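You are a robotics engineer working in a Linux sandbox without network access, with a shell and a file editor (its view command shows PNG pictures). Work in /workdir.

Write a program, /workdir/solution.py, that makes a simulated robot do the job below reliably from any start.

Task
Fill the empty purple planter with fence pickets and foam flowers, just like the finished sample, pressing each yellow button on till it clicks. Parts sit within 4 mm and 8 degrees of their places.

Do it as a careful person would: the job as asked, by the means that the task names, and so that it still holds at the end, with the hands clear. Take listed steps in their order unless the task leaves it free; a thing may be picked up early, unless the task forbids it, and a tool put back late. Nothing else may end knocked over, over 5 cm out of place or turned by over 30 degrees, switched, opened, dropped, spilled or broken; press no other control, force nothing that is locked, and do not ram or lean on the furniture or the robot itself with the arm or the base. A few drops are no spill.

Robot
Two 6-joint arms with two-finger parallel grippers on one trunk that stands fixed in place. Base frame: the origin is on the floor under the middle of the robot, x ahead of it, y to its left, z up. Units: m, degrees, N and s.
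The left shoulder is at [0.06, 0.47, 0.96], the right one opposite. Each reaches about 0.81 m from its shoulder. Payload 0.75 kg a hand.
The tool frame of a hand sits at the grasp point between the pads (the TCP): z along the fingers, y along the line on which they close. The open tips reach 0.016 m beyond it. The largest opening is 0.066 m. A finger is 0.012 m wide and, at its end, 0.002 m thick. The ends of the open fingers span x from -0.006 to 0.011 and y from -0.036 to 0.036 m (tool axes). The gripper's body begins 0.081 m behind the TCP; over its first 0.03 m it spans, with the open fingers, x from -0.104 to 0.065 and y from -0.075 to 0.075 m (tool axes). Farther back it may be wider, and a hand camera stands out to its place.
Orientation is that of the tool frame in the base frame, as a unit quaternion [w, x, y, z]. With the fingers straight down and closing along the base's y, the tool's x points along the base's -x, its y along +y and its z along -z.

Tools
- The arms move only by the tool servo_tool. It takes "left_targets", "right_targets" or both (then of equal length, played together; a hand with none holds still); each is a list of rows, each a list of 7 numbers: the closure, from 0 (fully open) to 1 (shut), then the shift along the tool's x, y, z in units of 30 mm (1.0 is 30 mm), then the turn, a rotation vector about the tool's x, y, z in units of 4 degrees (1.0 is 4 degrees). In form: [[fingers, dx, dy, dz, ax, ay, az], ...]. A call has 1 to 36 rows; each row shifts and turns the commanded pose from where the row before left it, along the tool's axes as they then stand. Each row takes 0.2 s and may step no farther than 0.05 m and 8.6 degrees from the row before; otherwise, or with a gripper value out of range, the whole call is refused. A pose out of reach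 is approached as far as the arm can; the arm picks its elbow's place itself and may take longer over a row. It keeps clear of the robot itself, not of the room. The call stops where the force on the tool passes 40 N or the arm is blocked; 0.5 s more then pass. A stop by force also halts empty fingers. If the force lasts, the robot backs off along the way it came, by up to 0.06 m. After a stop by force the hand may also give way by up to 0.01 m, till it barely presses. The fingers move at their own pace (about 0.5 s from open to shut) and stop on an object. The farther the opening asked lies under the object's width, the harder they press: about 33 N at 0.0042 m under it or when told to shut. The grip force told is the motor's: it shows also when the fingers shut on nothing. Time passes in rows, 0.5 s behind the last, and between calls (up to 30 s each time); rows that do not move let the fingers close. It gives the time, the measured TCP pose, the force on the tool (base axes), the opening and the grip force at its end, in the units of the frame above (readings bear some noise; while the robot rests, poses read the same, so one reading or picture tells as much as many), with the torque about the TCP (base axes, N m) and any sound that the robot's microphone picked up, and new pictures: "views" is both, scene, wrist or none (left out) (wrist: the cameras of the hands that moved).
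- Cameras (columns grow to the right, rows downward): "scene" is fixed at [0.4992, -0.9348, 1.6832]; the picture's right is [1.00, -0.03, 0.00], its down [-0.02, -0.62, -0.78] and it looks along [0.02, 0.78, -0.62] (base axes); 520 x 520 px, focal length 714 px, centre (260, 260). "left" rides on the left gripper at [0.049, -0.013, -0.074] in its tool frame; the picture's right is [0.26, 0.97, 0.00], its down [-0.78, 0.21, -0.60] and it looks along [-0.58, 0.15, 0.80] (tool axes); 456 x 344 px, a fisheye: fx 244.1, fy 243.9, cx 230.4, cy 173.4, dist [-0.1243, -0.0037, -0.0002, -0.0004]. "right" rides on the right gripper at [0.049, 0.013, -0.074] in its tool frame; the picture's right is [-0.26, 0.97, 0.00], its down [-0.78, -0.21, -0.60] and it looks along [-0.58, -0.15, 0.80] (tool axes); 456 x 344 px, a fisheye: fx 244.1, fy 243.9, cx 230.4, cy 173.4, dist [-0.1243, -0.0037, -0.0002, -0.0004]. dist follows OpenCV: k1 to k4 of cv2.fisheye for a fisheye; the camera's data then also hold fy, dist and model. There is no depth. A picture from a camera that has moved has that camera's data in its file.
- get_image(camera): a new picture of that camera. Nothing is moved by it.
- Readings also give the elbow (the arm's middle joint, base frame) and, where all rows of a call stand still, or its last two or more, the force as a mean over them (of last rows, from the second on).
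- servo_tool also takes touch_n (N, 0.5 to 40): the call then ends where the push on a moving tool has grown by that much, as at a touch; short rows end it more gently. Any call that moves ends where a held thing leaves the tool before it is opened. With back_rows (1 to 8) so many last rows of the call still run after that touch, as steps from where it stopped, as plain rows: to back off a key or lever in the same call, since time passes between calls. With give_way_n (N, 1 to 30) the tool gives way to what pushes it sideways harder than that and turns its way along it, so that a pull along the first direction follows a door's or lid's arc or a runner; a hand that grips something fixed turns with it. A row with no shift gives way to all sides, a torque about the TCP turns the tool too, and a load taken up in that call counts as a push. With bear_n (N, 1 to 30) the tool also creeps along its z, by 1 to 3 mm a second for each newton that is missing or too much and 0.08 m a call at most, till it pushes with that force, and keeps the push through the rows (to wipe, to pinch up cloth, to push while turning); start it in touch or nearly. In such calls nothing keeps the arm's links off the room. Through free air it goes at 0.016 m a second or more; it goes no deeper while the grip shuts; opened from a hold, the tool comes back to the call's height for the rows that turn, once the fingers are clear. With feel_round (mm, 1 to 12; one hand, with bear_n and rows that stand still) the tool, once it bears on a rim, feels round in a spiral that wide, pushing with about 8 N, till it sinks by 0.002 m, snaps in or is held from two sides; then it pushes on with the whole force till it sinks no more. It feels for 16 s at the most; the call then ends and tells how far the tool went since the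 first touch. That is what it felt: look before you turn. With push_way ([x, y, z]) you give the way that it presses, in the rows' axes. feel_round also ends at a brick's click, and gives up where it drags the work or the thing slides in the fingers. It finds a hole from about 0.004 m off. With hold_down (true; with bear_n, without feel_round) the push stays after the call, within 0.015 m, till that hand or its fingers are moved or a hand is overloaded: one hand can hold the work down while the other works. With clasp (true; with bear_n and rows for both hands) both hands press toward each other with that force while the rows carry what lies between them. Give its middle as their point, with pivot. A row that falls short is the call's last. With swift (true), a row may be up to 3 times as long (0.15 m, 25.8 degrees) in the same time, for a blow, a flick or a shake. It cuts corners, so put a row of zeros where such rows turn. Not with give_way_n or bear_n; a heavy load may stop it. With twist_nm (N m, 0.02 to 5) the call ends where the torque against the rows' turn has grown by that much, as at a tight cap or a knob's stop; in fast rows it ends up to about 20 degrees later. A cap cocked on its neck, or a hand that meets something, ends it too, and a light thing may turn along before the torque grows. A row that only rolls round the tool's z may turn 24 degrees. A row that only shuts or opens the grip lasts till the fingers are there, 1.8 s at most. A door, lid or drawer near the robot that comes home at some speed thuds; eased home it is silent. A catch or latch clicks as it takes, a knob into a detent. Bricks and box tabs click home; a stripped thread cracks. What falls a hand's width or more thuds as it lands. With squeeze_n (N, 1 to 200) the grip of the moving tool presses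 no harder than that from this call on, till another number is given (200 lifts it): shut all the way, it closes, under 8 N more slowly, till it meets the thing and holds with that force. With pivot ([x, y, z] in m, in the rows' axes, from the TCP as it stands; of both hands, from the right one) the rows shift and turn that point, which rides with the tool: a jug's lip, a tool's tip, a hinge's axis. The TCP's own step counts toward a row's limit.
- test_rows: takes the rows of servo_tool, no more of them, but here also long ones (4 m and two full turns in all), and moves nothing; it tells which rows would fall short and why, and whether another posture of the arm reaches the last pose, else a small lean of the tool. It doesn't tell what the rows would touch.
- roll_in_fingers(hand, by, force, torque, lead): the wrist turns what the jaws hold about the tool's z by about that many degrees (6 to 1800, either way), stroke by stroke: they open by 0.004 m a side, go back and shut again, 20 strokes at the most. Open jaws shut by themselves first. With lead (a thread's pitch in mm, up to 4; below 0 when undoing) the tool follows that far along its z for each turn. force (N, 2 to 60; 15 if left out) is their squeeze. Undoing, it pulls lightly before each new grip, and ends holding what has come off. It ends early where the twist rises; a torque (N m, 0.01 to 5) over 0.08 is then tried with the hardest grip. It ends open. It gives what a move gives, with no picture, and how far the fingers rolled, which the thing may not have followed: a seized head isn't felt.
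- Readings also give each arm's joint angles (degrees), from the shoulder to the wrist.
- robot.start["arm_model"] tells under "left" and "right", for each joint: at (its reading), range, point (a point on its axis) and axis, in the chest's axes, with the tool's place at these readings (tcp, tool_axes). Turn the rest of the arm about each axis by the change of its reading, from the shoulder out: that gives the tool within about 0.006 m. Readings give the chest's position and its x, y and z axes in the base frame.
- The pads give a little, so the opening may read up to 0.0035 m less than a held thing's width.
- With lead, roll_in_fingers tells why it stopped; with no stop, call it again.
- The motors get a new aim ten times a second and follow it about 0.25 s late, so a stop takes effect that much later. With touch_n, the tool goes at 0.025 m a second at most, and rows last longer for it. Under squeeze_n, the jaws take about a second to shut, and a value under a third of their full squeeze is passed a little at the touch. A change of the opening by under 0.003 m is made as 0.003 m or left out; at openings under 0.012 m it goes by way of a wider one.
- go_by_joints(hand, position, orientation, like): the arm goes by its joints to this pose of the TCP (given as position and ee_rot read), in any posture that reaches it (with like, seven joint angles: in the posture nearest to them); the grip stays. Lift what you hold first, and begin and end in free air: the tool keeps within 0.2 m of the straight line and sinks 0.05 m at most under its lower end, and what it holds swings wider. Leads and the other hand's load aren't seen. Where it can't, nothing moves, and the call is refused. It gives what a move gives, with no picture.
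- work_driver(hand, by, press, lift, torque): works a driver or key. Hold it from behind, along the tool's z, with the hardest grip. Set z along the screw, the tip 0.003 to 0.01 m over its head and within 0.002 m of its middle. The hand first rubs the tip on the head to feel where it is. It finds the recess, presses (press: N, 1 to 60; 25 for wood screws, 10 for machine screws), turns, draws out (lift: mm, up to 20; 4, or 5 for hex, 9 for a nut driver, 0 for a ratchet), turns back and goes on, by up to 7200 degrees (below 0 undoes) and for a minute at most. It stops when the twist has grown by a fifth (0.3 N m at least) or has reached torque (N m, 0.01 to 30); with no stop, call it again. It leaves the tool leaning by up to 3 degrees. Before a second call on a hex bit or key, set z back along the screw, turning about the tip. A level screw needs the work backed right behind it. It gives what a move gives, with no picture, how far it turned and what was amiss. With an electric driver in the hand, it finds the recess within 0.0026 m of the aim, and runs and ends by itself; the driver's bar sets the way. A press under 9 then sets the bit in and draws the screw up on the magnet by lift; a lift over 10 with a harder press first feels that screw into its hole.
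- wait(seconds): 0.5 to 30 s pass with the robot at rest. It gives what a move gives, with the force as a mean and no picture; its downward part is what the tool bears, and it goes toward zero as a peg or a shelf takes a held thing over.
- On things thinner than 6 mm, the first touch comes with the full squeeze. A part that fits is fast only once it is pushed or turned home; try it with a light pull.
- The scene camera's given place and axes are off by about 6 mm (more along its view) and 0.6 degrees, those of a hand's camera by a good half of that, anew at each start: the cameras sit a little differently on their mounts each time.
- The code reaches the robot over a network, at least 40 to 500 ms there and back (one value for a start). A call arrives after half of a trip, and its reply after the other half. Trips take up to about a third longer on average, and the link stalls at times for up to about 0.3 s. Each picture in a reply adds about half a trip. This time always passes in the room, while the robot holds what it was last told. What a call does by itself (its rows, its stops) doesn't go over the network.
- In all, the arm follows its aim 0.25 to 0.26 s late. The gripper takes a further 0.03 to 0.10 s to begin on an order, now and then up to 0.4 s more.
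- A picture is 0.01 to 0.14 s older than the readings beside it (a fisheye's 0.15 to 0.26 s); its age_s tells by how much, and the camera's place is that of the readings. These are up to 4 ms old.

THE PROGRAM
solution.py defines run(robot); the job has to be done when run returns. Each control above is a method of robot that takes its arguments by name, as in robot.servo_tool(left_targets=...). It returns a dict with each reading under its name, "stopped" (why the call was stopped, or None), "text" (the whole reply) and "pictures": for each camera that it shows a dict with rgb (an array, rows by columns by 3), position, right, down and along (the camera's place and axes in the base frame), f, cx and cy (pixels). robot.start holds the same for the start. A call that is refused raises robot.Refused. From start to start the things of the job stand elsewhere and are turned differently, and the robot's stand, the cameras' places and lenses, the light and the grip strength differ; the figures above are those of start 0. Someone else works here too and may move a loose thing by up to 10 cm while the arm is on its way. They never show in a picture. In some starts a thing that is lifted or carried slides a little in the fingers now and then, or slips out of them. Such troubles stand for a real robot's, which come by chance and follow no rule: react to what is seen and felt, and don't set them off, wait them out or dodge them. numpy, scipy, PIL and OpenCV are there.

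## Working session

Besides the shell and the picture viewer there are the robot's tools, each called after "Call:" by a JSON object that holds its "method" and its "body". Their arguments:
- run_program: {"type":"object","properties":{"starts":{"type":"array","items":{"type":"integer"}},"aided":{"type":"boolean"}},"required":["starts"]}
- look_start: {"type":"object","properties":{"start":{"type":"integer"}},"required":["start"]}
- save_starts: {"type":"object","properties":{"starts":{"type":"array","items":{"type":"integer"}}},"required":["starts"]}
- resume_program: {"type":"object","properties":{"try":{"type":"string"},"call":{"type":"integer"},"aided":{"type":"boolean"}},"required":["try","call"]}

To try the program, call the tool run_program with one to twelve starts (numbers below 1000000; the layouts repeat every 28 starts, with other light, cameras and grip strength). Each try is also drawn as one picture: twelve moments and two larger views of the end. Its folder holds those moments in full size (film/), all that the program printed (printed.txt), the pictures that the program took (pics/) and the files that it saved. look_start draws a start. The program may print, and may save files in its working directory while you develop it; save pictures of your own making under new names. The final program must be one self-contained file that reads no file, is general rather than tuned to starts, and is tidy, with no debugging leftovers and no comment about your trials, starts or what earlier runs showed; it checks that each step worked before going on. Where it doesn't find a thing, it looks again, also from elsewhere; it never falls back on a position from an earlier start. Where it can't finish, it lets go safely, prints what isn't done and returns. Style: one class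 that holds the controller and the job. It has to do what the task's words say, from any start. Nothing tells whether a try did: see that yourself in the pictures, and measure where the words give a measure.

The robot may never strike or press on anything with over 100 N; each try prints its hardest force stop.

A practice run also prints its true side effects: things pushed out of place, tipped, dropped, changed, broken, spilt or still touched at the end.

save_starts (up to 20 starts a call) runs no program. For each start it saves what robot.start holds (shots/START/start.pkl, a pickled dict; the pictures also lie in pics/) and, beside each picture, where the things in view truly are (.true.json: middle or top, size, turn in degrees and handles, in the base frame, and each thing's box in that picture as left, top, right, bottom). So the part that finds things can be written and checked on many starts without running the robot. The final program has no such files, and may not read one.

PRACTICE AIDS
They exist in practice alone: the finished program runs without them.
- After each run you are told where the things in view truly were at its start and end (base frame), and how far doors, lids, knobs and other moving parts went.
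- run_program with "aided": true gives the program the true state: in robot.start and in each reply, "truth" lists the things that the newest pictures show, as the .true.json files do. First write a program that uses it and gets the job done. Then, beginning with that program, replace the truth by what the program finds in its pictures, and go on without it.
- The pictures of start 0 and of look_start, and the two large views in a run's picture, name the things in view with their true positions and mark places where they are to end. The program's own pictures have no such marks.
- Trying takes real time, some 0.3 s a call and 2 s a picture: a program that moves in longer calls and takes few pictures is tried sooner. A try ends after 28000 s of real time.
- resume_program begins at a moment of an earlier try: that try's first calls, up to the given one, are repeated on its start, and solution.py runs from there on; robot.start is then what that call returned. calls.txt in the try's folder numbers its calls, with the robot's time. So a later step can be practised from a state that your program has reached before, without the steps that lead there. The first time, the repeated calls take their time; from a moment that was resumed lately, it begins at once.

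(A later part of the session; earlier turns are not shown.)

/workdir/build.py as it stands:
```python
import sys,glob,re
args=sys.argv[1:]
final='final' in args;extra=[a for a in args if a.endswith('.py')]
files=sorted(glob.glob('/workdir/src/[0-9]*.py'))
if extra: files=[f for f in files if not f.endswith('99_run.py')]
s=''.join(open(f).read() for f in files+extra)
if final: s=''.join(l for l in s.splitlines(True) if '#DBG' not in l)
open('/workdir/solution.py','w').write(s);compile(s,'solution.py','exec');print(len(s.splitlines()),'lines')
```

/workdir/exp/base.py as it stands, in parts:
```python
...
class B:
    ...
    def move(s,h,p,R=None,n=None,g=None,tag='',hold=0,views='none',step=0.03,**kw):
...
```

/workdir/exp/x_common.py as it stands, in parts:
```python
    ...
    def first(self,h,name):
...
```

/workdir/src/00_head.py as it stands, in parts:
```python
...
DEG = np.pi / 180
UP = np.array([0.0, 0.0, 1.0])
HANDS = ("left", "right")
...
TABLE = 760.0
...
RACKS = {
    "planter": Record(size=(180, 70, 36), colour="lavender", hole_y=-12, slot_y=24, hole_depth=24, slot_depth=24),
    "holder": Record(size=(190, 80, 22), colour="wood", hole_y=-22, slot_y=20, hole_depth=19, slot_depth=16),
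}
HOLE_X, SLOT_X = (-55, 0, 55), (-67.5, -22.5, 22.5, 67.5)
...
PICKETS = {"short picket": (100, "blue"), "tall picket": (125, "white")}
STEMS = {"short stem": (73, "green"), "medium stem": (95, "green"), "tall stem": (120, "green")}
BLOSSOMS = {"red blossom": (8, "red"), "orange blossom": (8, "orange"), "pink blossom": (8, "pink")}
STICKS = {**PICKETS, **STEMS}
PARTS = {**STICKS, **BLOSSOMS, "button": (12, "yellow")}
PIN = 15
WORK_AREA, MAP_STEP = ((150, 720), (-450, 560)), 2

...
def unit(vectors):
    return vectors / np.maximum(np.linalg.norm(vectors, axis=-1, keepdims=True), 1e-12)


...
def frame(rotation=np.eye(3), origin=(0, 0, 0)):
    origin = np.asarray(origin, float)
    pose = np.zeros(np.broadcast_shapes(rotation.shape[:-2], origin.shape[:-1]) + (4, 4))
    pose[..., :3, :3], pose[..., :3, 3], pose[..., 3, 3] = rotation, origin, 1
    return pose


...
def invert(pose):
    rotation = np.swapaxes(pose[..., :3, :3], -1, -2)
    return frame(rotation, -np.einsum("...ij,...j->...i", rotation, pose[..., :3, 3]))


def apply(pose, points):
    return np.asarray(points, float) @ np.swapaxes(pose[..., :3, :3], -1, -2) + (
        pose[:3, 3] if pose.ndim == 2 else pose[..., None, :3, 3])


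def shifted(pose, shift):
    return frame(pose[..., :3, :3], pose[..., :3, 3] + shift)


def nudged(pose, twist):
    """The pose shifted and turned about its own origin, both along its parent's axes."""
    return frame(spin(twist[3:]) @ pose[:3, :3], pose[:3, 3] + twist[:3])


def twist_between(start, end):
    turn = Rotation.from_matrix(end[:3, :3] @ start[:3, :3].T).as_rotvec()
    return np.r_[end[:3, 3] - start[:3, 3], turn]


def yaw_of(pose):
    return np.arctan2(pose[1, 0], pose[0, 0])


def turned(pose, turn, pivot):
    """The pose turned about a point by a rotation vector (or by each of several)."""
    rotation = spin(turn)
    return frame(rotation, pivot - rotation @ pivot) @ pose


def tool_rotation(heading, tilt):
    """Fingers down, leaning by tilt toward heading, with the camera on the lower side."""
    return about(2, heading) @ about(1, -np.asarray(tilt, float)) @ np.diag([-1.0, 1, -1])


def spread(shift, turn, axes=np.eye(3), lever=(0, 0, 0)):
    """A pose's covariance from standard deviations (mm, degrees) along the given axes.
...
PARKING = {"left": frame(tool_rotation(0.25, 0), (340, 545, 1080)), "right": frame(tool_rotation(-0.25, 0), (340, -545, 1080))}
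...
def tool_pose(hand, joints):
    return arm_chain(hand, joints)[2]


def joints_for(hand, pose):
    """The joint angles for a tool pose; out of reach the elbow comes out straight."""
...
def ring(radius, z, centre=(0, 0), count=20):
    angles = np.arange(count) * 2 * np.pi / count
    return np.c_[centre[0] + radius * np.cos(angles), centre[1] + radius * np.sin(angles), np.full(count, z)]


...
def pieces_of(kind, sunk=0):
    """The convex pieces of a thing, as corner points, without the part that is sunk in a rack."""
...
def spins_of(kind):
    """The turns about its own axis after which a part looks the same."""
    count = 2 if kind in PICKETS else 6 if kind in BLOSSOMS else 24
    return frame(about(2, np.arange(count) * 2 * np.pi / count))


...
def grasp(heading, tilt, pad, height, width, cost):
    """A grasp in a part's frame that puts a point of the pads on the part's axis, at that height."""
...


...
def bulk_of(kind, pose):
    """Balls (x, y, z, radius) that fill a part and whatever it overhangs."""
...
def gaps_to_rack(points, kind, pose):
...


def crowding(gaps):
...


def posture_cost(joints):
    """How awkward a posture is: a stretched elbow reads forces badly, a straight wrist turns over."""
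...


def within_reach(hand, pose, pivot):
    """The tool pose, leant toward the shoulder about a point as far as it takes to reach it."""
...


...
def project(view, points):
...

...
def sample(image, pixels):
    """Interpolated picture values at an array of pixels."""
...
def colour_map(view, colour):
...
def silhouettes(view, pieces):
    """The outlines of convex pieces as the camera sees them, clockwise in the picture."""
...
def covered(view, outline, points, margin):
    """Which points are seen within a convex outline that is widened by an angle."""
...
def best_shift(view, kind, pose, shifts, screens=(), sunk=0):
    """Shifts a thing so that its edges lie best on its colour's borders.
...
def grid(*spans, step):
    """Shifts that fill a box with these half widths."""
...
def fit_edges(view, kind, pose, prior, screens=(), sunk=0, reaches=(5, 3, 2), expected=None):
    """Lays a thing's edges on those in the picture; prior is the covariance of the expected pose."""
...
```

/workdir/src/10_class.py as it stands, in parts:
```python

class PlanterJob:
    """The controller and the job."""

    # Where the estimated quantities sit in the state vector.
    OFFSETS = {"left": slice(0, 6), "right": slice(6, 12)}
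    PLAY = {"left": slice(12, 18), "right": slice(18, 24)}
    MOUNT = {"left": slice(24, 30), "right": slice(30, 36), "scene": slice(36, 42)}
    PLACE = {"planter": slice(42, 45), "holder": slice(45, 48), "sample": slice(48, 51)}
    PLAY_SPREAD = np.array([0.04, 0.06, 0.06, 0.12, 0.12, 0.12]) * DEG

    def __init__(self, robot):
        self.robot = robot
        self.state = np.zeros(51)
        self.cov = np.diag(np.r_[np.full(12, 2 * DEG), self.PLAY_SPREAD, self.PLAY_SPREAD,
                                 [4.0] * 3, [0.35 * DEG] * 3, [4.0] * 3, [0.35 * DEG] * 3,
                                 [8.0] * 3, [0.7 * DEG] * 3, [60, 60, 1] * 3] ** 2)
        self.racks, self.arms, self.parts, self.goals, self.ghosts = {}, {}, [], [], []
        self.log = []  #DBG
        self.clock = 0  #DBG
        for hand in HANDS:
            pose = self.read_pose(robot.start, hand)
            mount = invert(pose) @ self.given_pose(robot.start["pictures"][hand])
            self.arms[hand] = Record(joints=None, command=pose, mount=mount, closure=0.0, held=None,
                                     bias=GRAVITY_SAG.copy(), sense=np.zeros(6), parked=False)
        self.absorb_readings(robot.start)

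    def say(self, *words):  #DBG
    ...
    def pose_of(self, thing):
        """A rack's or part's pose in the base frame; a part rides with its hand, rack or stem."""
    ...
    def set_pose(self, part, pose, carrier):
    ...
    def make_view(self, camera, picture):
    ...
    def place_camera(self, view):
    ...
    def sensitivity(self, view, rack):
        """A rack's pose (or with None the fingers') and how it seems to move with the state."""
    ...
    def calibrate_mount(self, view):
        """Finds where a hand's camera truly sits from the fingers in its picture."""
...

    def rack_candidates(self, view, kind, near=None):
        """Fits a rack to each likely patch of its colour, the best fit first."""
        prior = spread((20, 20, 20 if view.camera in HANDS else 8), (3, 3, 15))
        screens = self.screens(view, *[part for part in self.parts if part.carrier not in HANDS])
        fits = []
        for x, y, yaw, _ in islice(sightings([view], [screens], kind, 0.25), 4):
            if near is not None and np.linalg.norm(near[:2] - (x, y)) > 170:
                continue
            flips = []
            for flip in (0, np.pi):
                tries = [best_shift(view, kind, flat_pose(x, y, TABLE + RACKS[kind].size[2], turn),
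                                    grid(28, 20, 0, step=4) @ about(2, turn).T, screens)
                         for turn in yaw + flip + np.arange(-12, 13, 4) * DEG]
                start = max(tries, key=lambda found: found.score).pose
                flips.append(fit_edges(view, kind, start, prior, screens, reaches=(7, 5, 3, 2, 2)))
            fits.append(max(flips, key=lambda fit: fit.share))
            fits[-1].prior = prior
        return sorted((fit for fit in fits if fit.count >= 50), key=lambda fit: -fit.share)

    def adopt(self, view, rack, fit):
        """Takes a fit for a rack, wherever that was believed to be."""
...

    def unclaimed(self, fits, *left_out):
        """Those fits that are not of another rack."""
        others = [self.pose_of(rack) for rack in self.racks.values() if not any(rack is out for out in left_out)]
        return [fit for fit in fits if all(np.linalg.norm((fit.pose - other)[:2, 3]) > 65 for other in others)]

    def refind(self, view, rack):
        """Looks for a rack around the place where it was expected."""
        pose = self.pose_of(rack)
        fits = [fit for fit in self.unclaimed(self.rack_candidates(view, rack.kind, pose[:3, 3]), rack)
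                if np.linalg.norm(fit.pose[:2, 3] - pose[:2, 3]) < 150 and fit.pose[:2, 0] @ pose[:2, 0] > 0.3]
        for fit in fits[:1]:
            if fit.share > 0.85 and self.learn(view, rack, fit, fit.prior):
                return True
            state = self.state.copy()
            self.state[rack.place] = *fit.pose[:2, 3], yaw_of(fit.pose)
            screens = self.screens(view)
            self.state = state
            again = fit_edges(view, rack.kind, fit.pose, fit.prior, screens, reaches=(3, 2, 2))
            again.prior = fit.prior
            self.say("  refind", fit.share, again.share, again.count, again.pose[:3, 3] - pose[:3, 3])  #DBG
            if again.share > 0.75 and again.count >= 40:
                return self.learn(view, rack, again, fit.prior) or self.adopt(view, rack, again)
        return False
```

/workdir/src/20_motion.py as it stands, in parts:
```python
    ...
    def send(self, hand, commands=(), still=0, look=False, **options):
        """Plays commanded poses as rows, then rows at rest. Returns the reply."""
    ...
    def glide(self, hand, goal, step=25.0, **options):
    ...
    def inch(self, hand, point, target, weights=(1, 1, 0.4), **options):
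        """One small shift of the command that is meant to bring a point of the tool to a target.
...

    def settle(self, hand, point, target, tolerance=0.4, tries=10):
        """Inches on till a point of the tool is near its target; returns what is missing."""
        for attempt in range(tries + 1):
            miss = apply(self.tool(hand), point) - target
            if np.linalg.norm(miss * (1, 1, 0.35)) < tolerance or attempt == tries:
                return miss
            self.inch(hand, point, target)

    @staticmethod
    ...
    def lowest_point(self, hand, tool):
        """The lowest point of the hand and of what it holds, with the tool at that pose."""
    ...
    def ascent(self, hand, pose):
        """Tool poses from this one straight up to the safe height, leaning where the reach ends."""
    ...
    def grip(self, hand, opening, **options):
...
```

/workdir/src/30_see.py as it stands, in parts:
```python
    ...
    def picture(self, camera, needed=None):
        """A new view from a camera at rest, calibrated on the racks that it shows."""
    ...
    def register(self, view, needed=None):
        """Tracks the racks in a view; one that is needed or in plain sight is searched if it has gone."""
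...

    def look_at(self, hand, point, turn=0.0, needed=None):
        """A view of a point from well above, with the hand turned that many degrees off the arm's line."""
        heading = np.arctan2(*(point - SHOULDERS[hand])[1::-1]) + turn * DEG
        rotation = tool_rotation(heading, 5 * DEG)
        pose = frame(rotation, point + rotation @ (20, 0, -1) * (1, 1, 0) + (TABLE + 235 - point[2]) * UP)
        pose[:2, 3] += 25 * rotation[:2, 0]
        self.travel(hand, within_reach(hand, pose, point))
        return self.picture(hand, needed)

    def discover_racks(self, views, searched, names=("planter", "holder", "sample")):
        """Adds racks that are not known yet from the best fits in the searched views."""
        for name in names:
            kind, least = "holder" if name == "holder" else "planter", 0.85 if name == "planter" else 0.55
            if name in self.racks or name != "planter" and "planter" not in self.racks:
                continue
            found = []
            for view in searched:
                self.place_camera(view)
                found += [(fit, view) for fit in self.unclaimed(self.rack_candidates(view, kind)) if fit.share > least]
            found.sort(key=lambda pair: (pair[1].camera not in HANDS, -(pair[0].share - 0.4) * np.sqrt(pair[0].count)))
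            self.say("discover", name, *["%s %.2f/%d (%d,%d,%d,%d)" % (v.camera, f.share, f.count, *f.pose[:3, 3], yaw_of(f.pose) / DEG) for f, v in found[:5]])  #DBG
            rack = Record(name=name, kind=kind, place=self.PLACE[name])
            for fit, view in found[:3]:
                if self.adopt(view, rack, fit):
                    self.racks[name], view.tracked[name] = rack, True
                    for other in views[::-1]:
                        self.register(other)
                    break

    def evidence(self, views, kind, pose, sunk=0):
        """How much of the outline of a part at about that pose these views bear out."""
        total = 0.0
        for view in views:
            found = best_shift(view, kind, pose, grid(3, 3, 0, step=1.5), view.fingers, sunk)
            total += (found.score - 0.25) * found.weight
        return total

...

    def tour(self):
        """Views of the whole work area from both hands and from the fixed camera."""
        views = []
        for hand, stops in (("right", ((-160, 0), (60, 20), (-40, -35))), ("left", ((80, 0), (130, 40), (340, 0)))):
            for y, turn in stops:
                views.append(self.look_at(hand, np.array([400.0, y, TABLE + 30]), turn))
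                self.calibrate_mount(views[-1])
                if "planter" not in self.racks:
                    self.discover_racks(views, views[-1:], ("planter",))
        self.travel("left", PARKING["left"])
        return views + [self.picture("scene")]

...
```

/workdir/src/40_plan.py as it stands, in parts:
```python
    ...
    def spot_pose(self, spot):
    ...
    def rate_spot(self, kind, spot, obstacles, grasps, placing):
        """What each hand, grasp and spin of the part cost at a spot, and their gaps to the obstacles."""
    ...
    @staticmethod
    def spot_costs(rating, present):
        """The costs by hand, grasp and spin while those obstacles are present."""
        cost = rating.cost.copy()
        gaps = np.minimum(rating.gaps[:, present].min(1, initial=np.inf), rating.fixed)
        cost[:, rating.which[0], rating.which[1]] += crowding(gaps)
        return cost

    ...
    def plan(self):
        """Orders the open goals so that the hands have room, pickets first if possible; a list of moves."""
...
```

View /workdir/v/a.png

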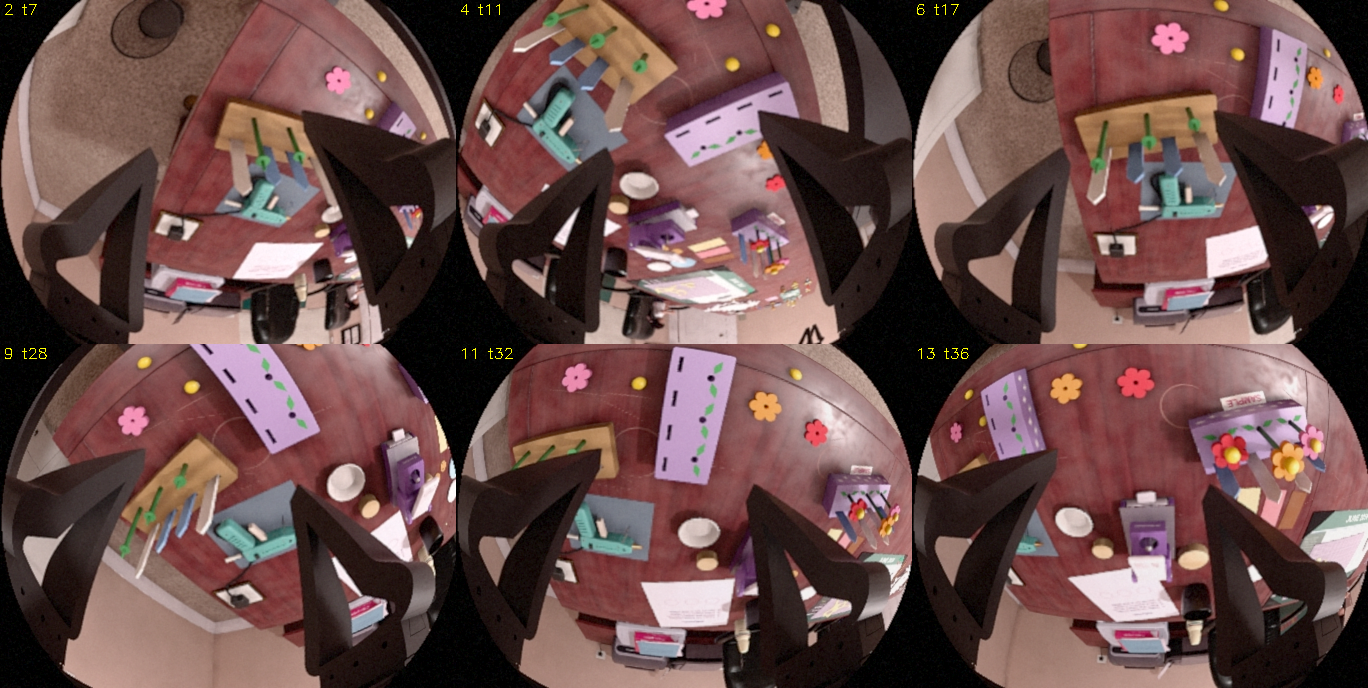

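```bash
cd /workdir && python3 - <<'EOF'
p='src/00_head.py';s=open(p).read()
s=s.replace("WORK_AREA, MAP_STEP = ((150, 720), (-450, 560)), 2","WORK_AREA, MAP_STEP = ((150, 700), (-450, 680)), 2")
open(p,'w').write(s)
p='src/10_class.py';s=open(p).read()
i=s.index('    def rack_candidates');k=s.index('        fits = []\n        for x, y, yaw')
s=s[:i]+'''    def rack_candidates(self, view, rack, near=None):
        """Fits a rack to each likely patch of its colour that is no other rack, the best fit first."""
        kind, prior = rack.kind, spread((20, 20, 20 if view.camera in HANDS else 8), (3, 3, 15))
        screens = self.screens(view, rack, *[part for part in self.parts if part.carrier not in HANDS], racks=True)
'''+s[k:]
s=s.replace('''        return sorted((fit for fit in fits if fit.count >= 50), key=lambda fit: -fit.share)
''','''        for other in self.racks.values():
            if other is not rack:
                fits = [fit for fit in fits if gaps_to_rack(apply(fit.pose, grid(75, 25, 0, step=25) - 20 * UP),
                                                            other.kind, self.pose_of(other)).min() > 0]
        return sorted((fit for fit in fits if fit.count >= 50), key=lambda fit: -fit.share)
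''')
i=s.index('    def unclaimed');k=s.index('    def refind')
s=s[:i]+s[k:]
s=s.replace("self.unclaimed(self.rack_candidates(view, rack.kind, pose[:3, 3]), rack)","self.rack_candidates(view, rack, pose[:3, 3])")
open(p,'w').write(s)
p='src/30_see.py';s=open(p).read()
i=s.index('    def discover_racks');k=s.index('    def evidence')
s=s[:i]+'''    def discover(self, name, views, searched):
        """Adds a rack from the best fit in the searched views and tracks it in all views."""
        if name in self.racks:
            return
        rack = Record(name=name, kind="holder" if name == "holder" else "planter", place=self.PLACE[name])
        found = []
        for view in searched:
            self.place_camera(view)
            for fit in self.rack_candidates(view, rack):
                if fit.share > (0.85 if name == "planter" else 0.45 if name == "sample" else 0.55):
                    if name != "sample" or self.blooms(view, fit.pose):
                        found.append((fit, view))
        found.sort(key=lambda pair: (pair[1].camera not in HANDS, -(pair[0].share - 0.4) * np.sqrt(pair[0].count)))
        self.say("discover", name, *["%s %.2f/%d (%d,%d,%d,%d)" % (v.camera, f.share, f.count, *f.pose[:3, 3], yaw_of(f.pose) / DEG) for f, v in found[:5]])  #DBG
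        for fit, view in found[:3]:
            if self.adopt(view, rack, fit):
                self.racks[name], view.tracked[name] = rack, True
                for other in views[::-1]:
                    self.register(other)
                return

    @staticmethod
    def blooms(view, pose):
        """Whether a planter at that pose has flowers."""
        shape = RACKS["planter"]
        heads = [(x, shape.hole_y, length - shape.hole_depth - 7) for x in HOLE_X for length, _ in STEMS.values()]
        pixels = project(view, apply(pose, np.array(heads)[:, None] + ring(14, 0)))
        shares = [sample(colour_map(view, colour), pixels).mean(1).max() for _, colour in BLOSSOMS.values()]
        return np.median(shares) > 0.35

'''+s[k:]
s=s.replace('''                if "planter" not in self.racks:
                    self.discover_racks(views, views[-1:], ("planter",))
''','''                self.discover("planter", views, views[-1:])
''')
i=s.index('    def tour');k=s.index('        for view in views:\n            self.place_camera(view)\n        self.read_sample')
s=s[:i]+'''    def tour(self, views, shift=0):
        """Adds views of the whole work area from both hands and from the fixed camera."""
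        stops = {"right": ((-160, 0), (60, 20), (-40, -35)), "left": ((80, 0), (130, 40), (330, 0), (450, -30))}
        for hand in ("right", "left"):
            for y, turn in stops[hand]:
                views.append(self.look_at(hand, np.array([400.0 + shift, y + shift, TABLE + 30]), turn + shift))
                self.calibrate_mount(views[-1])
                self.discover("planter", views, views[-1:])
        self.travel("left", PARKING["left"])
        views.append(self.picture("scene"))
        return views

    def survey(self):
        """Finds the racks, what stands in them and what lies on the table."""
        for hand in HANDS:
            self.calibrate_mount(self.make_view(hand, self.robot.start["pictures"][hand]))
        for shift in (0, 35, -35):
            views = self.tour([], shift)
            for name in self.PLACE if "planter" in self.racks else ():
                self.discover(name, views, views)
            if len(self.racks) == 3:
                break
        else:
            raise RuntimeError("the planter, the sample or the holder can't be found")
        for rack in (self.racks["sample"], self.racks["holder"]):
            middle = self.pose_of(rack)[:3, 3]
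            views += [self.look_at(HANDS[int(middle[1] < 0)], middle, turn, rack) for turn in (25, -15)]
'''+s[k:]
s=s.replace('''        rotation = tool_rotation(heading, 5 * DEG)
        pose = frame(rotation, point + rotation @ (20, 0, -1) * (1, 1, 0) + (TABLE + 235 - point[2]) * UP)
        pose[:2, 3] += 25 * rotation[:2, 0]
''','''        rotation = tool_rotation(heading, 0)
        pose = frame(rotation, (*(point + 25 * rotation[:, 0])[:2], TABLE + height))
''').replace("def look_at(self, hand, point, turn=0.0, needed=None):","def look_at(self, hand, point, turn=0.0, needed=None, height=235):")
open(p,'w').write(s)
EOF
cat > src/50_skills.py <<'EOF'

    # ------------------------------------------------------------ finding a part closely

    def part_prior(self, view, part):
        """The covariance of a part's pose as seen in a view, and poses to start a search from."""
        pose = self.pose_of(part)
        origin, axes = pose[:3, 3], pose[:3, :3]
        if part.carrier in HANDS:  # it may have slid or swung between the pads
            tool = self.tool(part.carrier)
            pad = apply(tool, self.arms[part.carrier].grasp.pad)
            prior = spread((1.5, 0.35, 1.5), (1.2, 4, 2), tool[:3, :3], origin - pad)
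            starts = turned(pose, np.arange(-20, 21, 2)[:, None] * DEG * tool[:3, 1], pad) if part.kind in STICKS else [pose]
            return prior, starts, grid(6, 1, 6, step=1) @ tool[:3, :3].T
        if part.carrier is None:
            yaws = np.arange(-30, 30, 10) if part.kind in BLOSSOMS else np.arange(-12, 13, 4) if part.kind in STICKS else [0]
            middle = apply(pose, PARTS[part.kind][0] / 2 * UP)
            return (spread((8, 8, 1.2), (0.7, 0.7, 12), lever=origin - middle),
                    turned(pose, np.array(yaws)[:, None] * DEG * UP, middle), grid(21, 21, 0, step=1.5))
        rack = part.carrier if part.sunk else part.carrier.carrier
        jacobian = self.sensitivity(view, rack)[1]
        lever = np.block([[np.eye(3), np.cross(np.eye(3), origin - self.pose_of(rack)[:3, 3]).T], [0 * axes, np.eye(3)]])
        doubt = lever @ jacobian @ self.cov @ jacobian.T @ lever.T
        if not part.sunk:  # on a stem
            return spread((1.5, 1.5, 1.2), (3, 3, 10)) + doubt, [pose], grid(6, 6, 0, step=1)
        mouth = apply(pose, 0.7 * part.sunk * UP)
        starts = turned(pose, grid(0 if part.kind in PICKETS else 3, 6, 0, step=1.5)[:, [1, 0, 2]] * DEG @ axes.T, mouth)
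        return spread((0.5, 0.5, 0.5), (2.5, 2.5, 2), lever=origin - mouth) + doubt, starts, grid(2, 2, 0, step=1)

    def locate(self, view, part, foot_height=None):
        """Refines a part's pose from a view. False if it isn't there, None if the view can't tell."""
        self.place_camera(view)
        prior, starts, shifts = self.part_prior(view, part)
        expected, screens = self.pose_of(part), self.screens(view, part)
        if foot_height is not None:  # it is known to stand on something
            gain = prior[:, 2] / (prior[2, 2] + 0.1)
            expected = nudged(expected, gain * (foot_height - expected[2, 3]))
            prior = prior - np.outer(gain, prior[2])
        found = max((best_shift(view, part.kind, start, shifts, screens, part.sunk) for start in starts),
                    key=lambda found: found.score - 0.002 * np.linalg.norm(found.pose[:3, 3] - expected[:3, 3]))
        fits = [fit_edges(view, part.kind, start, prior, screens, part.sunk, (4, 3, 2, 2), expected)
                for start in (expected, found.pose)]
        fit = max(fits, key=lambda fit: len(fit.matched))
        self.log[-1].setdefault("fits", []).append(fit)  #DBG
        self.say("  locate", len(self.log) - 1, part.kind, "held" if part.carrier in HANDS else "", "%.2f/%d" % (fit.share, fit.count), "score %.2f" % found.score, twist_between(self.pose_of(part), fit.pose) * np.r_[1, 1, 1, [1 / DEG] * 3])  #DBG
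        if fit.count < 8:
            return None
        if fit.share < 0.55:
            return False
        self.set_pose(part, fit.pose, part.carrier)
        return True

    def lose(self, part):
        """Gives up the belief in where a part is."""
        self.say("LOST", part.kind)  #DBG
        if part.carrier in HANDS:
            self.arms[part.carrier].held = None
        for goal in self.goals:
            if goal.part is part:
                goal.part = None
        part.carrier, part.x, part.pose, part.sunk = None, None, None, 0
        raise Setback("the %s is not where it should be" % part.kind)

    def check_hold(self, hand, view=None, **options):
        """Makes sure that a hand still holds its part, and finds how it holds it."""
        part = self.arms[hand].held
        if part and (self.arms[hand].opening < self.arms[hand].grasp.width - 7
                     or self.locate(view or self.picture(hand), part, **options) is False):
            self.lose(part)

    def rack_of(self, thing):
        while thing is not None and thing not in HANDS and getattr(thing, "kind", None) not in RACKS:
            thing = thing.carrier
        return thing

    def observe(self, hand, spot):
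        """A picture that shows the rack under a spot, the held part and how they lie to each other."""
        rack = self.rack_of(spot)
        view = self.picture(hand, rack)
        self.check_hold(hand, view)
        if rack is not None and view.tracked[rack.name] is False:
            self.say("  rack not tracked")  #DBG
        return view

    def lookout(self, hand, goal, point):
        """A pose at the safe height over a tool pose, drawn back till the camera sees a point."""
        pose = self.ascent(hand, goal)[-1]
        x, _, z = apply(invert(pose), point) - self.arms[hand].mount[:3, 3]
        level = np.linalg.norm(pose[:2, 0])
        back = np.clip((x + 0.12 * z) / max(level - 0.12 * abs(pose[2, 0]), 0.4), 0, 120)
        return shifted(pose, back * unit(pose[:3, 0] * (1, 1, 0)))

    # ------------------------------------------------------------ picking up

    def pick(self, move):
        part, hand, arm = move.part, move.hand, self.arms[move.hand]
        part.pose = part.pose @ move.spin
        planned = self.pose_of(part)
        touch = apply(move.grasp.pose, move.grasp.pad)

        def aim():
            return self.pose_of(part) @ move.grasp.pose

        def sight():
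            view = self.observe(hand, part)
            found = self.locate(view, part)
            moved = twist_between(planned, self.pose_of(part))
            if np.linalg.norm(moved[:2]) > 14 or abs(moved[5]) > 12 * DEG:
                raise Setback("the %s has moved" % part.kind)
            return found

        self.grip(hand, move.grasp.opening)
        self.travel(hand, self.lookout(hand, aim(), apply(planned, touch)))
        seen = sight()
        rise = bulk_of(part.kind, self.pose_of(part))[:, 2].max() + 20 - self.lowest_point(hand, aim())[2]
        if seen is not False:
            self.travel(hand, shifted(aim(), rise * UP))
            seen = sight()
        if not seen:
            self.lose(part)
        self.glide(hand, shifted(aim(), rise * UP))
        self.settle(hand, move.grasp.pad, apply(self.pose_of(part), touch) + rise * UP, 1.2, 3)
        self.require(self.glide(hand, shifted(aim(), 3 * UP), step=8, still=1))
        sight()
        miss = self.settle(hand, move.grasp.pad, apply(self.pose_of(part), touch), 0.9, 5, weights=(1, 1, 1))
        self.say("  at grasp", miss)  #DBG
        self.grip(hand, 0, squeeze_n=9 if part.kind in BLOSSOMS else 200)
        self.say("  opening", arm.opening)  #DBG
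        self.take(hand, part, move.grasp)

    def take(self, hand, part, grasp):
        """Books a part as held, centred between the pads, and lifts it clear."""
        arm, pose, depth = self.arms[hand], self.pose_of(part), part.sunk
        spot = Record(carrier=part.carrier, x=part.x, pose=part.pose, sunk=part.sunk)
        held = invert(self.tool(hand)) @ pose
        touch = apply(grasp.pose, grasp.pad)
        held = frame(grasp.pose[:3, :3].T, apply(held, touch) * (1, 0, 1) - grasp.pose[:3, :3].T @ touch)
        arm.held, arm.grasp = part, grasp
        part.carrier, part.x, part.pose, part.sunk = hand, None, held, 0
        if depth:  # straight along the hole
            tool, axis = self.tool(hand), unit(pose[:3, 2] + UP)
            self.glide(hand, shifted(tool, (depth + 8) * axis), step=4)
        else:
            self.glide(hand, shifted(self.tool(hand), 25 * UP), step=8)
        view = self.picture(hand)
        try:
            self.check_hold(hand, view)
        except Setback:
            part.misses += 1
            vars(part).update(vars(spot))
            raise

    @staticmethod
    def require(reply):
        if reply["stopped"]:
            raise Setback("the arm was stopped: %s" % reply["stopped"])

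    # ------------------------------------------------------------ putting down

    def holding_pose(self, hand, spot, spin):
        """The tool pose that brings the held part to a spot."""
        return self.spot_pose(spot) @ spin @ invert(self.arms[hand].held.pose)

    def best_spin(self, hand, spot):
        """The turn of the held part at a spot that suits the arm best; None if none will do."""
        arm, obstacles = self.arms[hand], self.obstacles()
        option = Record(**{**vars(arm.grasp), "pose": invert(arm.held.pose)})
        rating = self.rate_spot(arm.held.kind, spot, obstacles, [option], True)
        present = np.array([not hasattr(thing, "below") for thing in obstacles.things])
        costs = self.spot_costs(rating, present, lenient=True)[HANDS.index(hand), 0]
        self.say("  spin", np.argmin(costs), costs.min())  #DBG
        return spins_of(arm.held.kind)[np.argmin(costs)] if np.isfinite(costs.min()) else None

    def push(self, hand, point, line, step):
        """Moves the command down by a step and steers a point of the tool onto an upright line."""
        miss = (line - apply(self.tool(hand), point)) * (1, 1, 0)
        shift = 0.6 * miss * min(1, 2.5 / (np.linalg.norm(miss) + 1e-6)) - step * UP
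        self.arms[hand].sense = np.zeros(6)
        return self.send(hand, [shifted(self.arms[hand].command, shift)])

    def seat(self, hand, spot, spin):
        """Sets the held stick into a hole or slot."""
        arm, part = self.arms[hand], self.arms[hand].held

        def mouth():
            return apply(self.spot_pose(spot), spot.sunk * UP)

        def foot():
            return part.pose[:3, 3]

        def depth():
            return mouth()[2] - self.pose_of(part)[2, 3]

        def over(height):
            return shifted(self.holding_pose(hand, spot, spin), (spot.sunk + height) * UP)

        self.travel(hand, over(22))
        self.observe(hand, spot)
        self.require(self.glide(hand, over(8), step=5, still=1))
        self.observe(hand, spot)
        offsets = [(0, 0), (0, 0), (0, 0), (0.8, 0), (-0.8, 0), (0, 0.8), (0, -0.8), (0, 0), (1.5, 0), (-1.5, 0)]
        for attempt, offset in enumerate(offsets):
            twist = twist_between(self.tool(hand), over(4))
            if np.linalg.norm(twist[3:]) > 2.5 * DEG or abs(twist[5]) > 1.2 * DEG and part.kind in PICKETS:
                self.glide(hand, over(6), step=5, still=1)
                self.observe(hand, spot)
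            shift = self.tool(hand)[:3, :2] * [[1], [1], [0]] @ offset
            self.settle(hand, foot(), mouth() + shift + 3 * UP, 0.8, 4)
            self.observe(hand, spot)
            miss = self.settle(hand, foot(), mouth() + shift + 2 * UP, 0.35, 7)
            for _ in range(3):
                self.inch(hand, foot(), mouth() + shift - (max(depth(), -2) + 3) * UP, (1, 1, 0.5))
                self.say("   peck", attempt, miss, self.pose_of(part)[:3, 3] - mouth(), arm.force)  #DBG
            view = self.picture(hand, spot.carrier)
            if depth() > 3.5:
                part.sunk = int(depth())
                self.check_hold(hand, view)
                part.sunk = 0
                off = np.linalg.norm((self.pose_of(part)[:3, 3] - mouth())[:2])
                if off < 3 and self.drive_home(hand, spot):
                    return
            else:
                self.check_hold(hand, view, foot_height=mouth()[2])
            self.say("   contact", self.pose_of(part)[:3, 3] - mouth())  #DBG
            self.glide(hand, shifted(self.tool(hand), (max(depth(), 0) + 6) * UP), step=4, still=1)
            self.observe(hand, spot)
        raise Setback("the %s doesn't go in" % part.kind)

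    def drive_home(self, hand, spot):
        """Pushes a stick that has entered its hole down to the bottom, upright."""
        arm, bottom = self.arms[hand], self.spot_pose(spot)[:3, 3]
        point = apply(arm.held.pose, apply(arm.grasp.pose, arm.grasp.pad) * UP)
        stalled = 0
        while (missing := self.pose_of(arm.held)[2, 3] - bottom[2]) > 1.5 and stalled < 3:
            step = min(missing, 5)
            self.push(hand, point, bottom, step)
            stalled += missing - (self.pose_of(arm.held)[2, 3] - bottom[2]) < step / 3
            self.say("   drive", self.pose_of(arm.held)[:3, 3] - bottom, apply(self.tool(hand), point) - bottom, arm.force)  #DBG
        return missing < spot.sunk - 12

    def let_go(self, hand, spot, carrier=None):
        """Opens the hand, books its part as being at a spot, and rises clear of it."""
        arm, part = self.arms[hand], self.arms[hand].held
        pose = self.pose_of(part)
        spins = self.spot_pose(spot) @ spins_of(part.kind)
        nearest = spins[np.argmax(np.einsum("nij,ij->n", spins[:, :3, :3], pose[:3, :3]))]
        self.grip(hand, arm.grasp.opening)
        arm.held, part.x, part.sunk = None, spot.x, spot.sunk
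        self.set_pose(part, nearest, carrier or spot.carrier)
        self.rise_from(hand, part)

    def rise_from(self, hand, part):
        tool = self.tool(hand)
        rise = bulk_of(part.kind, self.pose_of(part))[:, 2].max() + 22 - self.lowest_point(hand, tool)[2]
        self.glide(hand, within_reach(hand, shifted(tool, rise * UP), tool[:3, 3] + rise * UP), step=7, still=1)

    def thread(self, hand, goal, spin):
        """Brings the held blossom or button down over its stem's pin. Returns the stem."""
        arm, part = self.arms[hand], self.arms[hand].held
        stem = (goal.below.below or goal.below).part
        length = PARTS[stem.kind][0]
        travel = PIN if part.kind in BLOSSOMS else PIN - PARTS[goal.below.kind][0]

        def tip():
            return apply(self.pose_of(stem), length * UP)

        def depth():
            return tip()[2] - self.pose_of(part)[2, 3]

        def over(height):
            tool = self.holding_pose(hand, goal, spin)
            return shifted(tool, tip() + height * UP - apply(tool, part.pose[:3, 3]))

        for attempt, offset in enumerate([(0, 0), (0, 0), (1.2, 0), (-1.2, 0), (0, 1.2), (0, -1.2)]):
            for pose in self.pin_lookouts(hand, over, tip()):
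                self.travel(hand, pose)
                view = self.observe(hand, goal)
                if self.locate(view, stem):
                    break
            else:
                raise Setback("the stem can't be seen")
            if goal.below.below:
                self.locate(view, goal.below.part)
            self.travel(hand, over(9))
            self.observe(hand, goal)
            shift = self.tool(hand)[:3, :2] * [[1], [1], [0]] @ offset
            miss = self.settle(hand, part.pose[:3, 3], tip() + shift + 3 * UP, 0.45, 7)
            for _ in range(3):
                self.inch(hand, part.pose[:3, 3], tip() + shift - min(max(depth(), -3) + 3.5, travel) * UP, (1, 1, 0.5))
                self.say("   thread", attempt, miss, self.pose_of(part)[:3, 3] - tip(), arm.force)  #DBG
            self.observe(hand, goal)
            if depth() > 2.5:
                return stem
            self.glide(hand, shifted(self.tool(hand), 12 * UP), step=4, still=1)
        raise Setback("the %s doesn't go on" % part.kind)

    def pin_lookouts(self, hand, over, tip):
        """Tool poses from which the camera sees a pin past the held part."""
        part, camera = self.arms[hand].held, self.arms[hand].mount[:3, 3]
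        if part.kind == "button":
            yield over(22)
        start = self.ascent(hand, over(30))[-1]
        level = unit(start[:3, 0] * (1, 1, 0))
        for height, back in product((0, 20, 45), (0, -15, -30, 30, 50, 70)):
            pose = shifted(start, back * level + height * UP)
            view = Record(pose=pose @ self.arms[hand].mount)
            outline, = silhouettes(view, [apply(pose @ part.pose, np.vstack(pieces_of(part.kind)))])
            x, _, z = apply(invert(pose), tip - 20 * UP) - camera
            if (x < 0.03 * z and np.isfinite(posture_cost(joints_for(hand, pose)))
                    and not covered(view, outline, tip - np.outer((0, PIN), UP), 0.035).any()):
                yield pose

    def press(self, hand, point, line, until):
        """Pushes down harder and harder. True at a click, False once the force is spent or a height is reached."""
        arm = self.arms[hand]
        start = arm.command[2, 3] - self.tool(hand)[2, 3]
        for _ in range(14):
            reply = self.push(hand, point, line, 2.5)
            here = apply(self.tool(hand), point)
            self.say("   press", here - line, start - (arm.command[2, 3] - self.tool(hand)[2, 3]), arm.force)  #DBG
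            if "click" in reply["text"]:
                return True
            if reply["stopped"] or here[2] < until or start - (arm.command[2, 3] - self.tool(hand)[2, 3]) > 16:
                break
        return False

    def relax(self, hand):
        """Takes the push off the tool without lifting it."""
        arm = self.arms[hand]
        self.send(hand, [tool_pose(hand, arm.joints + arm.bias)], still=1)
        arm.sense = np.zeros(6)

    def put_blossom(self, hand, goal, spin):
        part = self.arms[hand].held
        stem = self.thread(hand, goal, spin)
        collar = self.spot_pose(goal)[:3, 3]
        for _ in range(5):
            missing = self.pose_of(part)[2, 3] - collar[2]
            self.say("   lower", self.pose_of(part)[:3, 3] - collar, self.arms[hand].force)  #DBG
            if missing > 1:
                self.push(hand, part.pose[:3, 3], collar, min(missing, 4))
        self.let_go(hand, goal, stem)

    def put_button(self, hand, goal, spin):
        part = self.arms[hand].held
        stem = self.thread(hand, goal, spin)
        seat = self.spot_pose(goal)[:3, 3]
        goal.clicked = self.press(hand, part.pose[:3, 3], seat, seat[2] - 2.5)
        self.relax(hand)
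        self.let_go(hand, goal, stem)

    def place(self, move):
        hand, spot, part = move.hand, move.spot, move.part
        spin = self.best_spin(hand, spot)
        if spin is None:
            raise Setback("the hand has no room")
        target = apply(self.spot_pose(spot), spot.sunk * UP)
        self.travel(hand, self.lookout(hand, self.holding_pose(hand, spot, spin), target))
        self.observe(hand, spot)
        spin = self.best_spin(hand, spot)
        if spin is None:
            raise Setback("the hand has no room")
        if spot.carrier is None:
            self.lay_down(hand, spot, spin)
        elif spot.sunk:
            self.seat(hand, spot, spin)
            self.relax(hand)
            self.let_go(hand, spot)
        elif part.kind in BLOSSOMS:
            self.put_blossom(hand, spot, spin)
        else:
            self.put_button(hand, spot, spin)
        if spot is move.goal:
            spot.part = part
        if self.locate(self.observe(hand, spot), part) is False:
            self.lose(part)

    def lay_down(self, hand, spot, spin):
        self.travel(hand, shifted(self.holding_pose(hand, spot, spin), 12 * UP))
        self.observe(hand, spot)
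        self.glide(hand, shifted(self.holding_pose(hand, spot, spin), 1.5 * UP), step=4, still=1)
        self.let_go(hand, spot)
EOF
cat > src/99_run.py <<'EOF'

    # ------------------------------------------------------------ the job

    def work(self):
        self.survey()
        for _ in range(24):
            moves = self.plan()
            self.say("PLAN", *["%s%s%+d:%s%d/%d%s=%.0f" % (m.part.kind[0], m.part.kind.split()[-1][:2], m.goal.x, m.hand[0].upper(), np.arccos(-m.grasp.pose[2, 2]) / DEG + .5, m.grasp.width, "" if m.spot is m.goal else ">" + (m.spot.carrier.name[0] + "%+d" % m.spot.x if m.spot.carrier else "T"), m.cost) for m in moves])  #DBG
            if not moves:
                break
            try:
                self.pick(moves[0])
                self.place(moves[0])
            except Setback as setback:
                self.say("SETBACK", setback)  #DBG
                if self.arms[moves[0].hand].held:
                    break
        for hand in HANDS:
            self.travel(hand, PARKING[hand])


def run(robot):
    job = PlanterJob(robot)
    try:
        job.work()
    except Exception:
        traceback.print_exc()
    job.say("cpu", time.process_time())  #DBG
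    pickle.dump(job.log, open("log.pkl", "wb"))  #DBG
    pickle.dump(dict(robot.start), open("start.pkl", "wb"))  #DBG
EOF
python3 - <<'EOF'
p='/workdir/src/10_class.py';s=open(p).read()
s=s.replace('''

class PlanterJob:''','''

class Setback(Exception):
    """A step didn't work; the job goes on from what is seen then."""


class PlanterJob:''',1).replace("closure=0.0, held=None,","closure=0.0, held=None, grasp=None,")
open(p,'w').write(s)
p='/workdir/src/20_motion.py';s=open(p).read()
s=s.replace("tolerance=0.4, tries=10):","tolerance=0.4, tries=10, weights=(1, 1, 0.35)):").replace("miss * (1, 1, 0.35)","miss * weights").replace("            self.inch(hand, point, target)\n","            self.inch(hand, point, target, weights)\n")
open(p,'w').write(s)
p='/workdir/src/40_plan.py';s=open(p).read()
s=s.replace("def spot_costs(rating, present):","def spot_costs(rating, present, lenient=False):").replace("+= crowding(gaps)","+= crowding(np.maximum(gaps, 1.5) if lenient else gaps) + 20 * lenient * np.maximum(1.5 - gaps, 0)")
open(p,'w').write(s)
EOF
python3 build.py
```

```text
1757 lines
```

Call:
{"method": "run_program", "body": {"starts": [4,1], "aided": true}}

```text
start 4: the program ran to its end; ended at 242 s after 210 calls; force stops 0; side effects: fb picket is still touched; picture: runs/015_start4/film.png
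truly, at the start (base frame, m): doll planter middle [0.386, 0.08, 0.778], turned -95.0 degrees; short fence picket middle [0.481, -0.157, 0.816], turned -83.0 degrees; tall fence picket middle [0.485, -0.202, 0.828], turned -83.0 degrees; tall fence picket middle [0.469, -0.068, 0.828], turned -83.0 degrees; short fence picket middle [0.475, -0.113, 0.816], turned -83.0 degrees; medium flower stem middle [0.439, -0.14, 0.81], turned -83.0 degrees; foam blossom middle [0.281, 0.08, 0.764], turned 162.0 degrees; tall flower stem middle [0.446, -0.194, 0.823], turned -83.0 degrees; foam blossom middle [0.438, 0.245, 0.764], turned 155.0 degrees; short flower stem middle [0.433, -0.085, 0.799], turned -83.0 degrees; foam blossom middle [0.239, 0.204, 0.764], turned 71.0 degrees; flower button middle [0.311, -0.043, 0.766], turned -44.0 degrees; flower button middle [0.499, 0.181, 0.766], turned 103.0 degrees; flower button middle [0.371, -0.066, 0.766], turned 89.0 degrees; stick holder middle [0.461, -0.137, 0.771], turned -83.0 degrees; sample planter middle [0.437, 0.4, 0.829], turned -97.0 degrees
truly, at the end (base frame, m): doll planter middle [0.386, 0.08, 0.778], turned -95.0 degrees; short fence picket middle [0.48, -0.155, 0.816], turned -82.0 degrees; tall fence picket middle [0.485, -0.2, 0.828], turned -82.0 degrees; tall fence picket middle [0.301, 0.538, 1.036], turned 15.0 degrees; short fence picket middle [0.474, -0.11, 0.816], turned -82.0 degrees; medium flower stem middle [0.439, -0.138, 0.81], turned -82.0 degrees; foam blossom middle [0.281, 0.08, 0.764], turned 162.0 degrees; tall flower stem middle [0.446, -0.193, 0.823], turned -82.0 degrees; foam blossom middle [0.438, 0.245, 0.764], turned 155.0 degrees; short flower stem middle [0.431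, -0.084, 0.799], turned -82.0 degrees; foam blossom middle [0.239, 0.204, 0.764], turned 71.0 degrees; flower button middle [0.311, -0.043, 0.766], turned -44.0 degrees; flower button middle [0.499, 0.181, 0.766], turned 103.0 degrees; flower button middle [0.371, -0.066, 0.766], turned 89.0 degrees; sample planter middle [0.437, 0.4, 0.829], turned -97.0 degrees; foam strip middle [0.583, 0.52, 0.761], turned -95.0 degrees
truly, parts that move: glue gun trigger slides from 0 (shut) to 10 (open) mm: -0 at the start, -0 to -0 on the way, -0 at the end; punch lever turns from 0 (shut) to 20 (open) degrees: -0 at the start, -0 to -0 on the way, -0 at the end; punch ram slides from 0 (shut) to 22 (open) mm: 22 at the start, 22 to 22 on the way, 22 at the end; punch catch drawer slides from 0 (shut) to 62 (open) mm: 0 at the start, 0 to 0 on the way, 0 at the end

start 1: the program ran to its end; ended at 345 s after 220 calls; force stops 0; side effects: fb picket is still touched; picture: runs/015_start1/film.png
truly, at the start (base frame, m): doll planter middle [0.332, 0.041, 0.778], turned 171.0 degrees; short fence picket middle [0.467, -0.158, 0.816], turned -90.0 degrees; tall fence picket middle [0.466, -0.203, 0.828], turned -90.0 degrees; tall fence picket middle [0.466, -0.068, 0.828], turned -90.0 degrees; short fence picket middle [0.467, -0.113, 0.816], turned -90.0 degrees; medium flower stem middle [0.428, -0.135, 0.81], turned -90.0 degrees; foam blossom middle [0.347, -0.149, 0.764], turned 78.0 degrees; tall flower stem middle [0.428, -0.19, 0.823], turned -90.0 degrees; foam blossom middle [0.433, 0.164, 0.764], turned 105.0 degrees; short flower stem middle [0.428, -0.08, 0.799], turned -90.0 degrees; foam blossom middle [0.349, 0.141, 0.764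], turned 49.0 degrees; flower button middle [0.347, -0.048, 0.766], turned -169.0 degrees; flower button middle [0.288, 0.139, 0.766], turned 70.0 degrees; flower button middle [0.631, -0.185, 0.766], turned 120.0 degrees; stick holder middle [0.45, -0.135, 0.771], turned -90.0 degrees; glue dish middle [0.57, 0.105, 0.771], turned -90.0 degrees
truly, at the end (base frame, m): doll planter middle [0.332, 0.041, 0.778], turned 171.0 degrees; short fence picket middle [0.466, -0.158, 0.816], turned -90.0 degrees; tall fence picket middle [0.317, -0.537, 1.034], turned -105.0 degrees; tall fence picket middle [0.465, -0.068, 0.828], turned -90.0 degrees; short fence picket middle [0.464, -0.113, 0.816], turned -90.0 degrees; medium flower stem middle [0.428, -0.136, 0.81], turned -90.0 degrees; foam blossom middle [0.347, -0.149, 0.764], turned 78.0 degrees; tall flower stem middle [0.427, -0.191, 0.823], turned -90.0 degrees; foam blossom middle [0.433, 0.164, 0.764], turned 105.0 degrees; short flower stem middle [0.428, -0.081, 0.799], turned -90.0 degrees; foam blossom middle [0.349, 0.141, 0.764], turned 49.0 degrees; flower button middle [0.347, -0.048, 0.766], turned -169.0 degrees; flower button middle [0.288, 0.139, 0.766], turned 70.0 degrees; flower button middle [0.631, -0.185, 0.766], turned 120.0 degrees; sample planter middle [0.421, 0.357, 0.829], turned -90.0 degrees; foam strip middle [0.583, 0.52, 0.761], turned -95.0 degrees
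truly, parts that move: glue gun trigger slides from 0 (shut) to 10 (open) mm: -0 at the start, -0 to -0 on the way, -0 at the end; punch lever turns from 0 (shut) to 20 (open) degrees: -0 at the start, -0 to -0 on the way, -0 at the end
```

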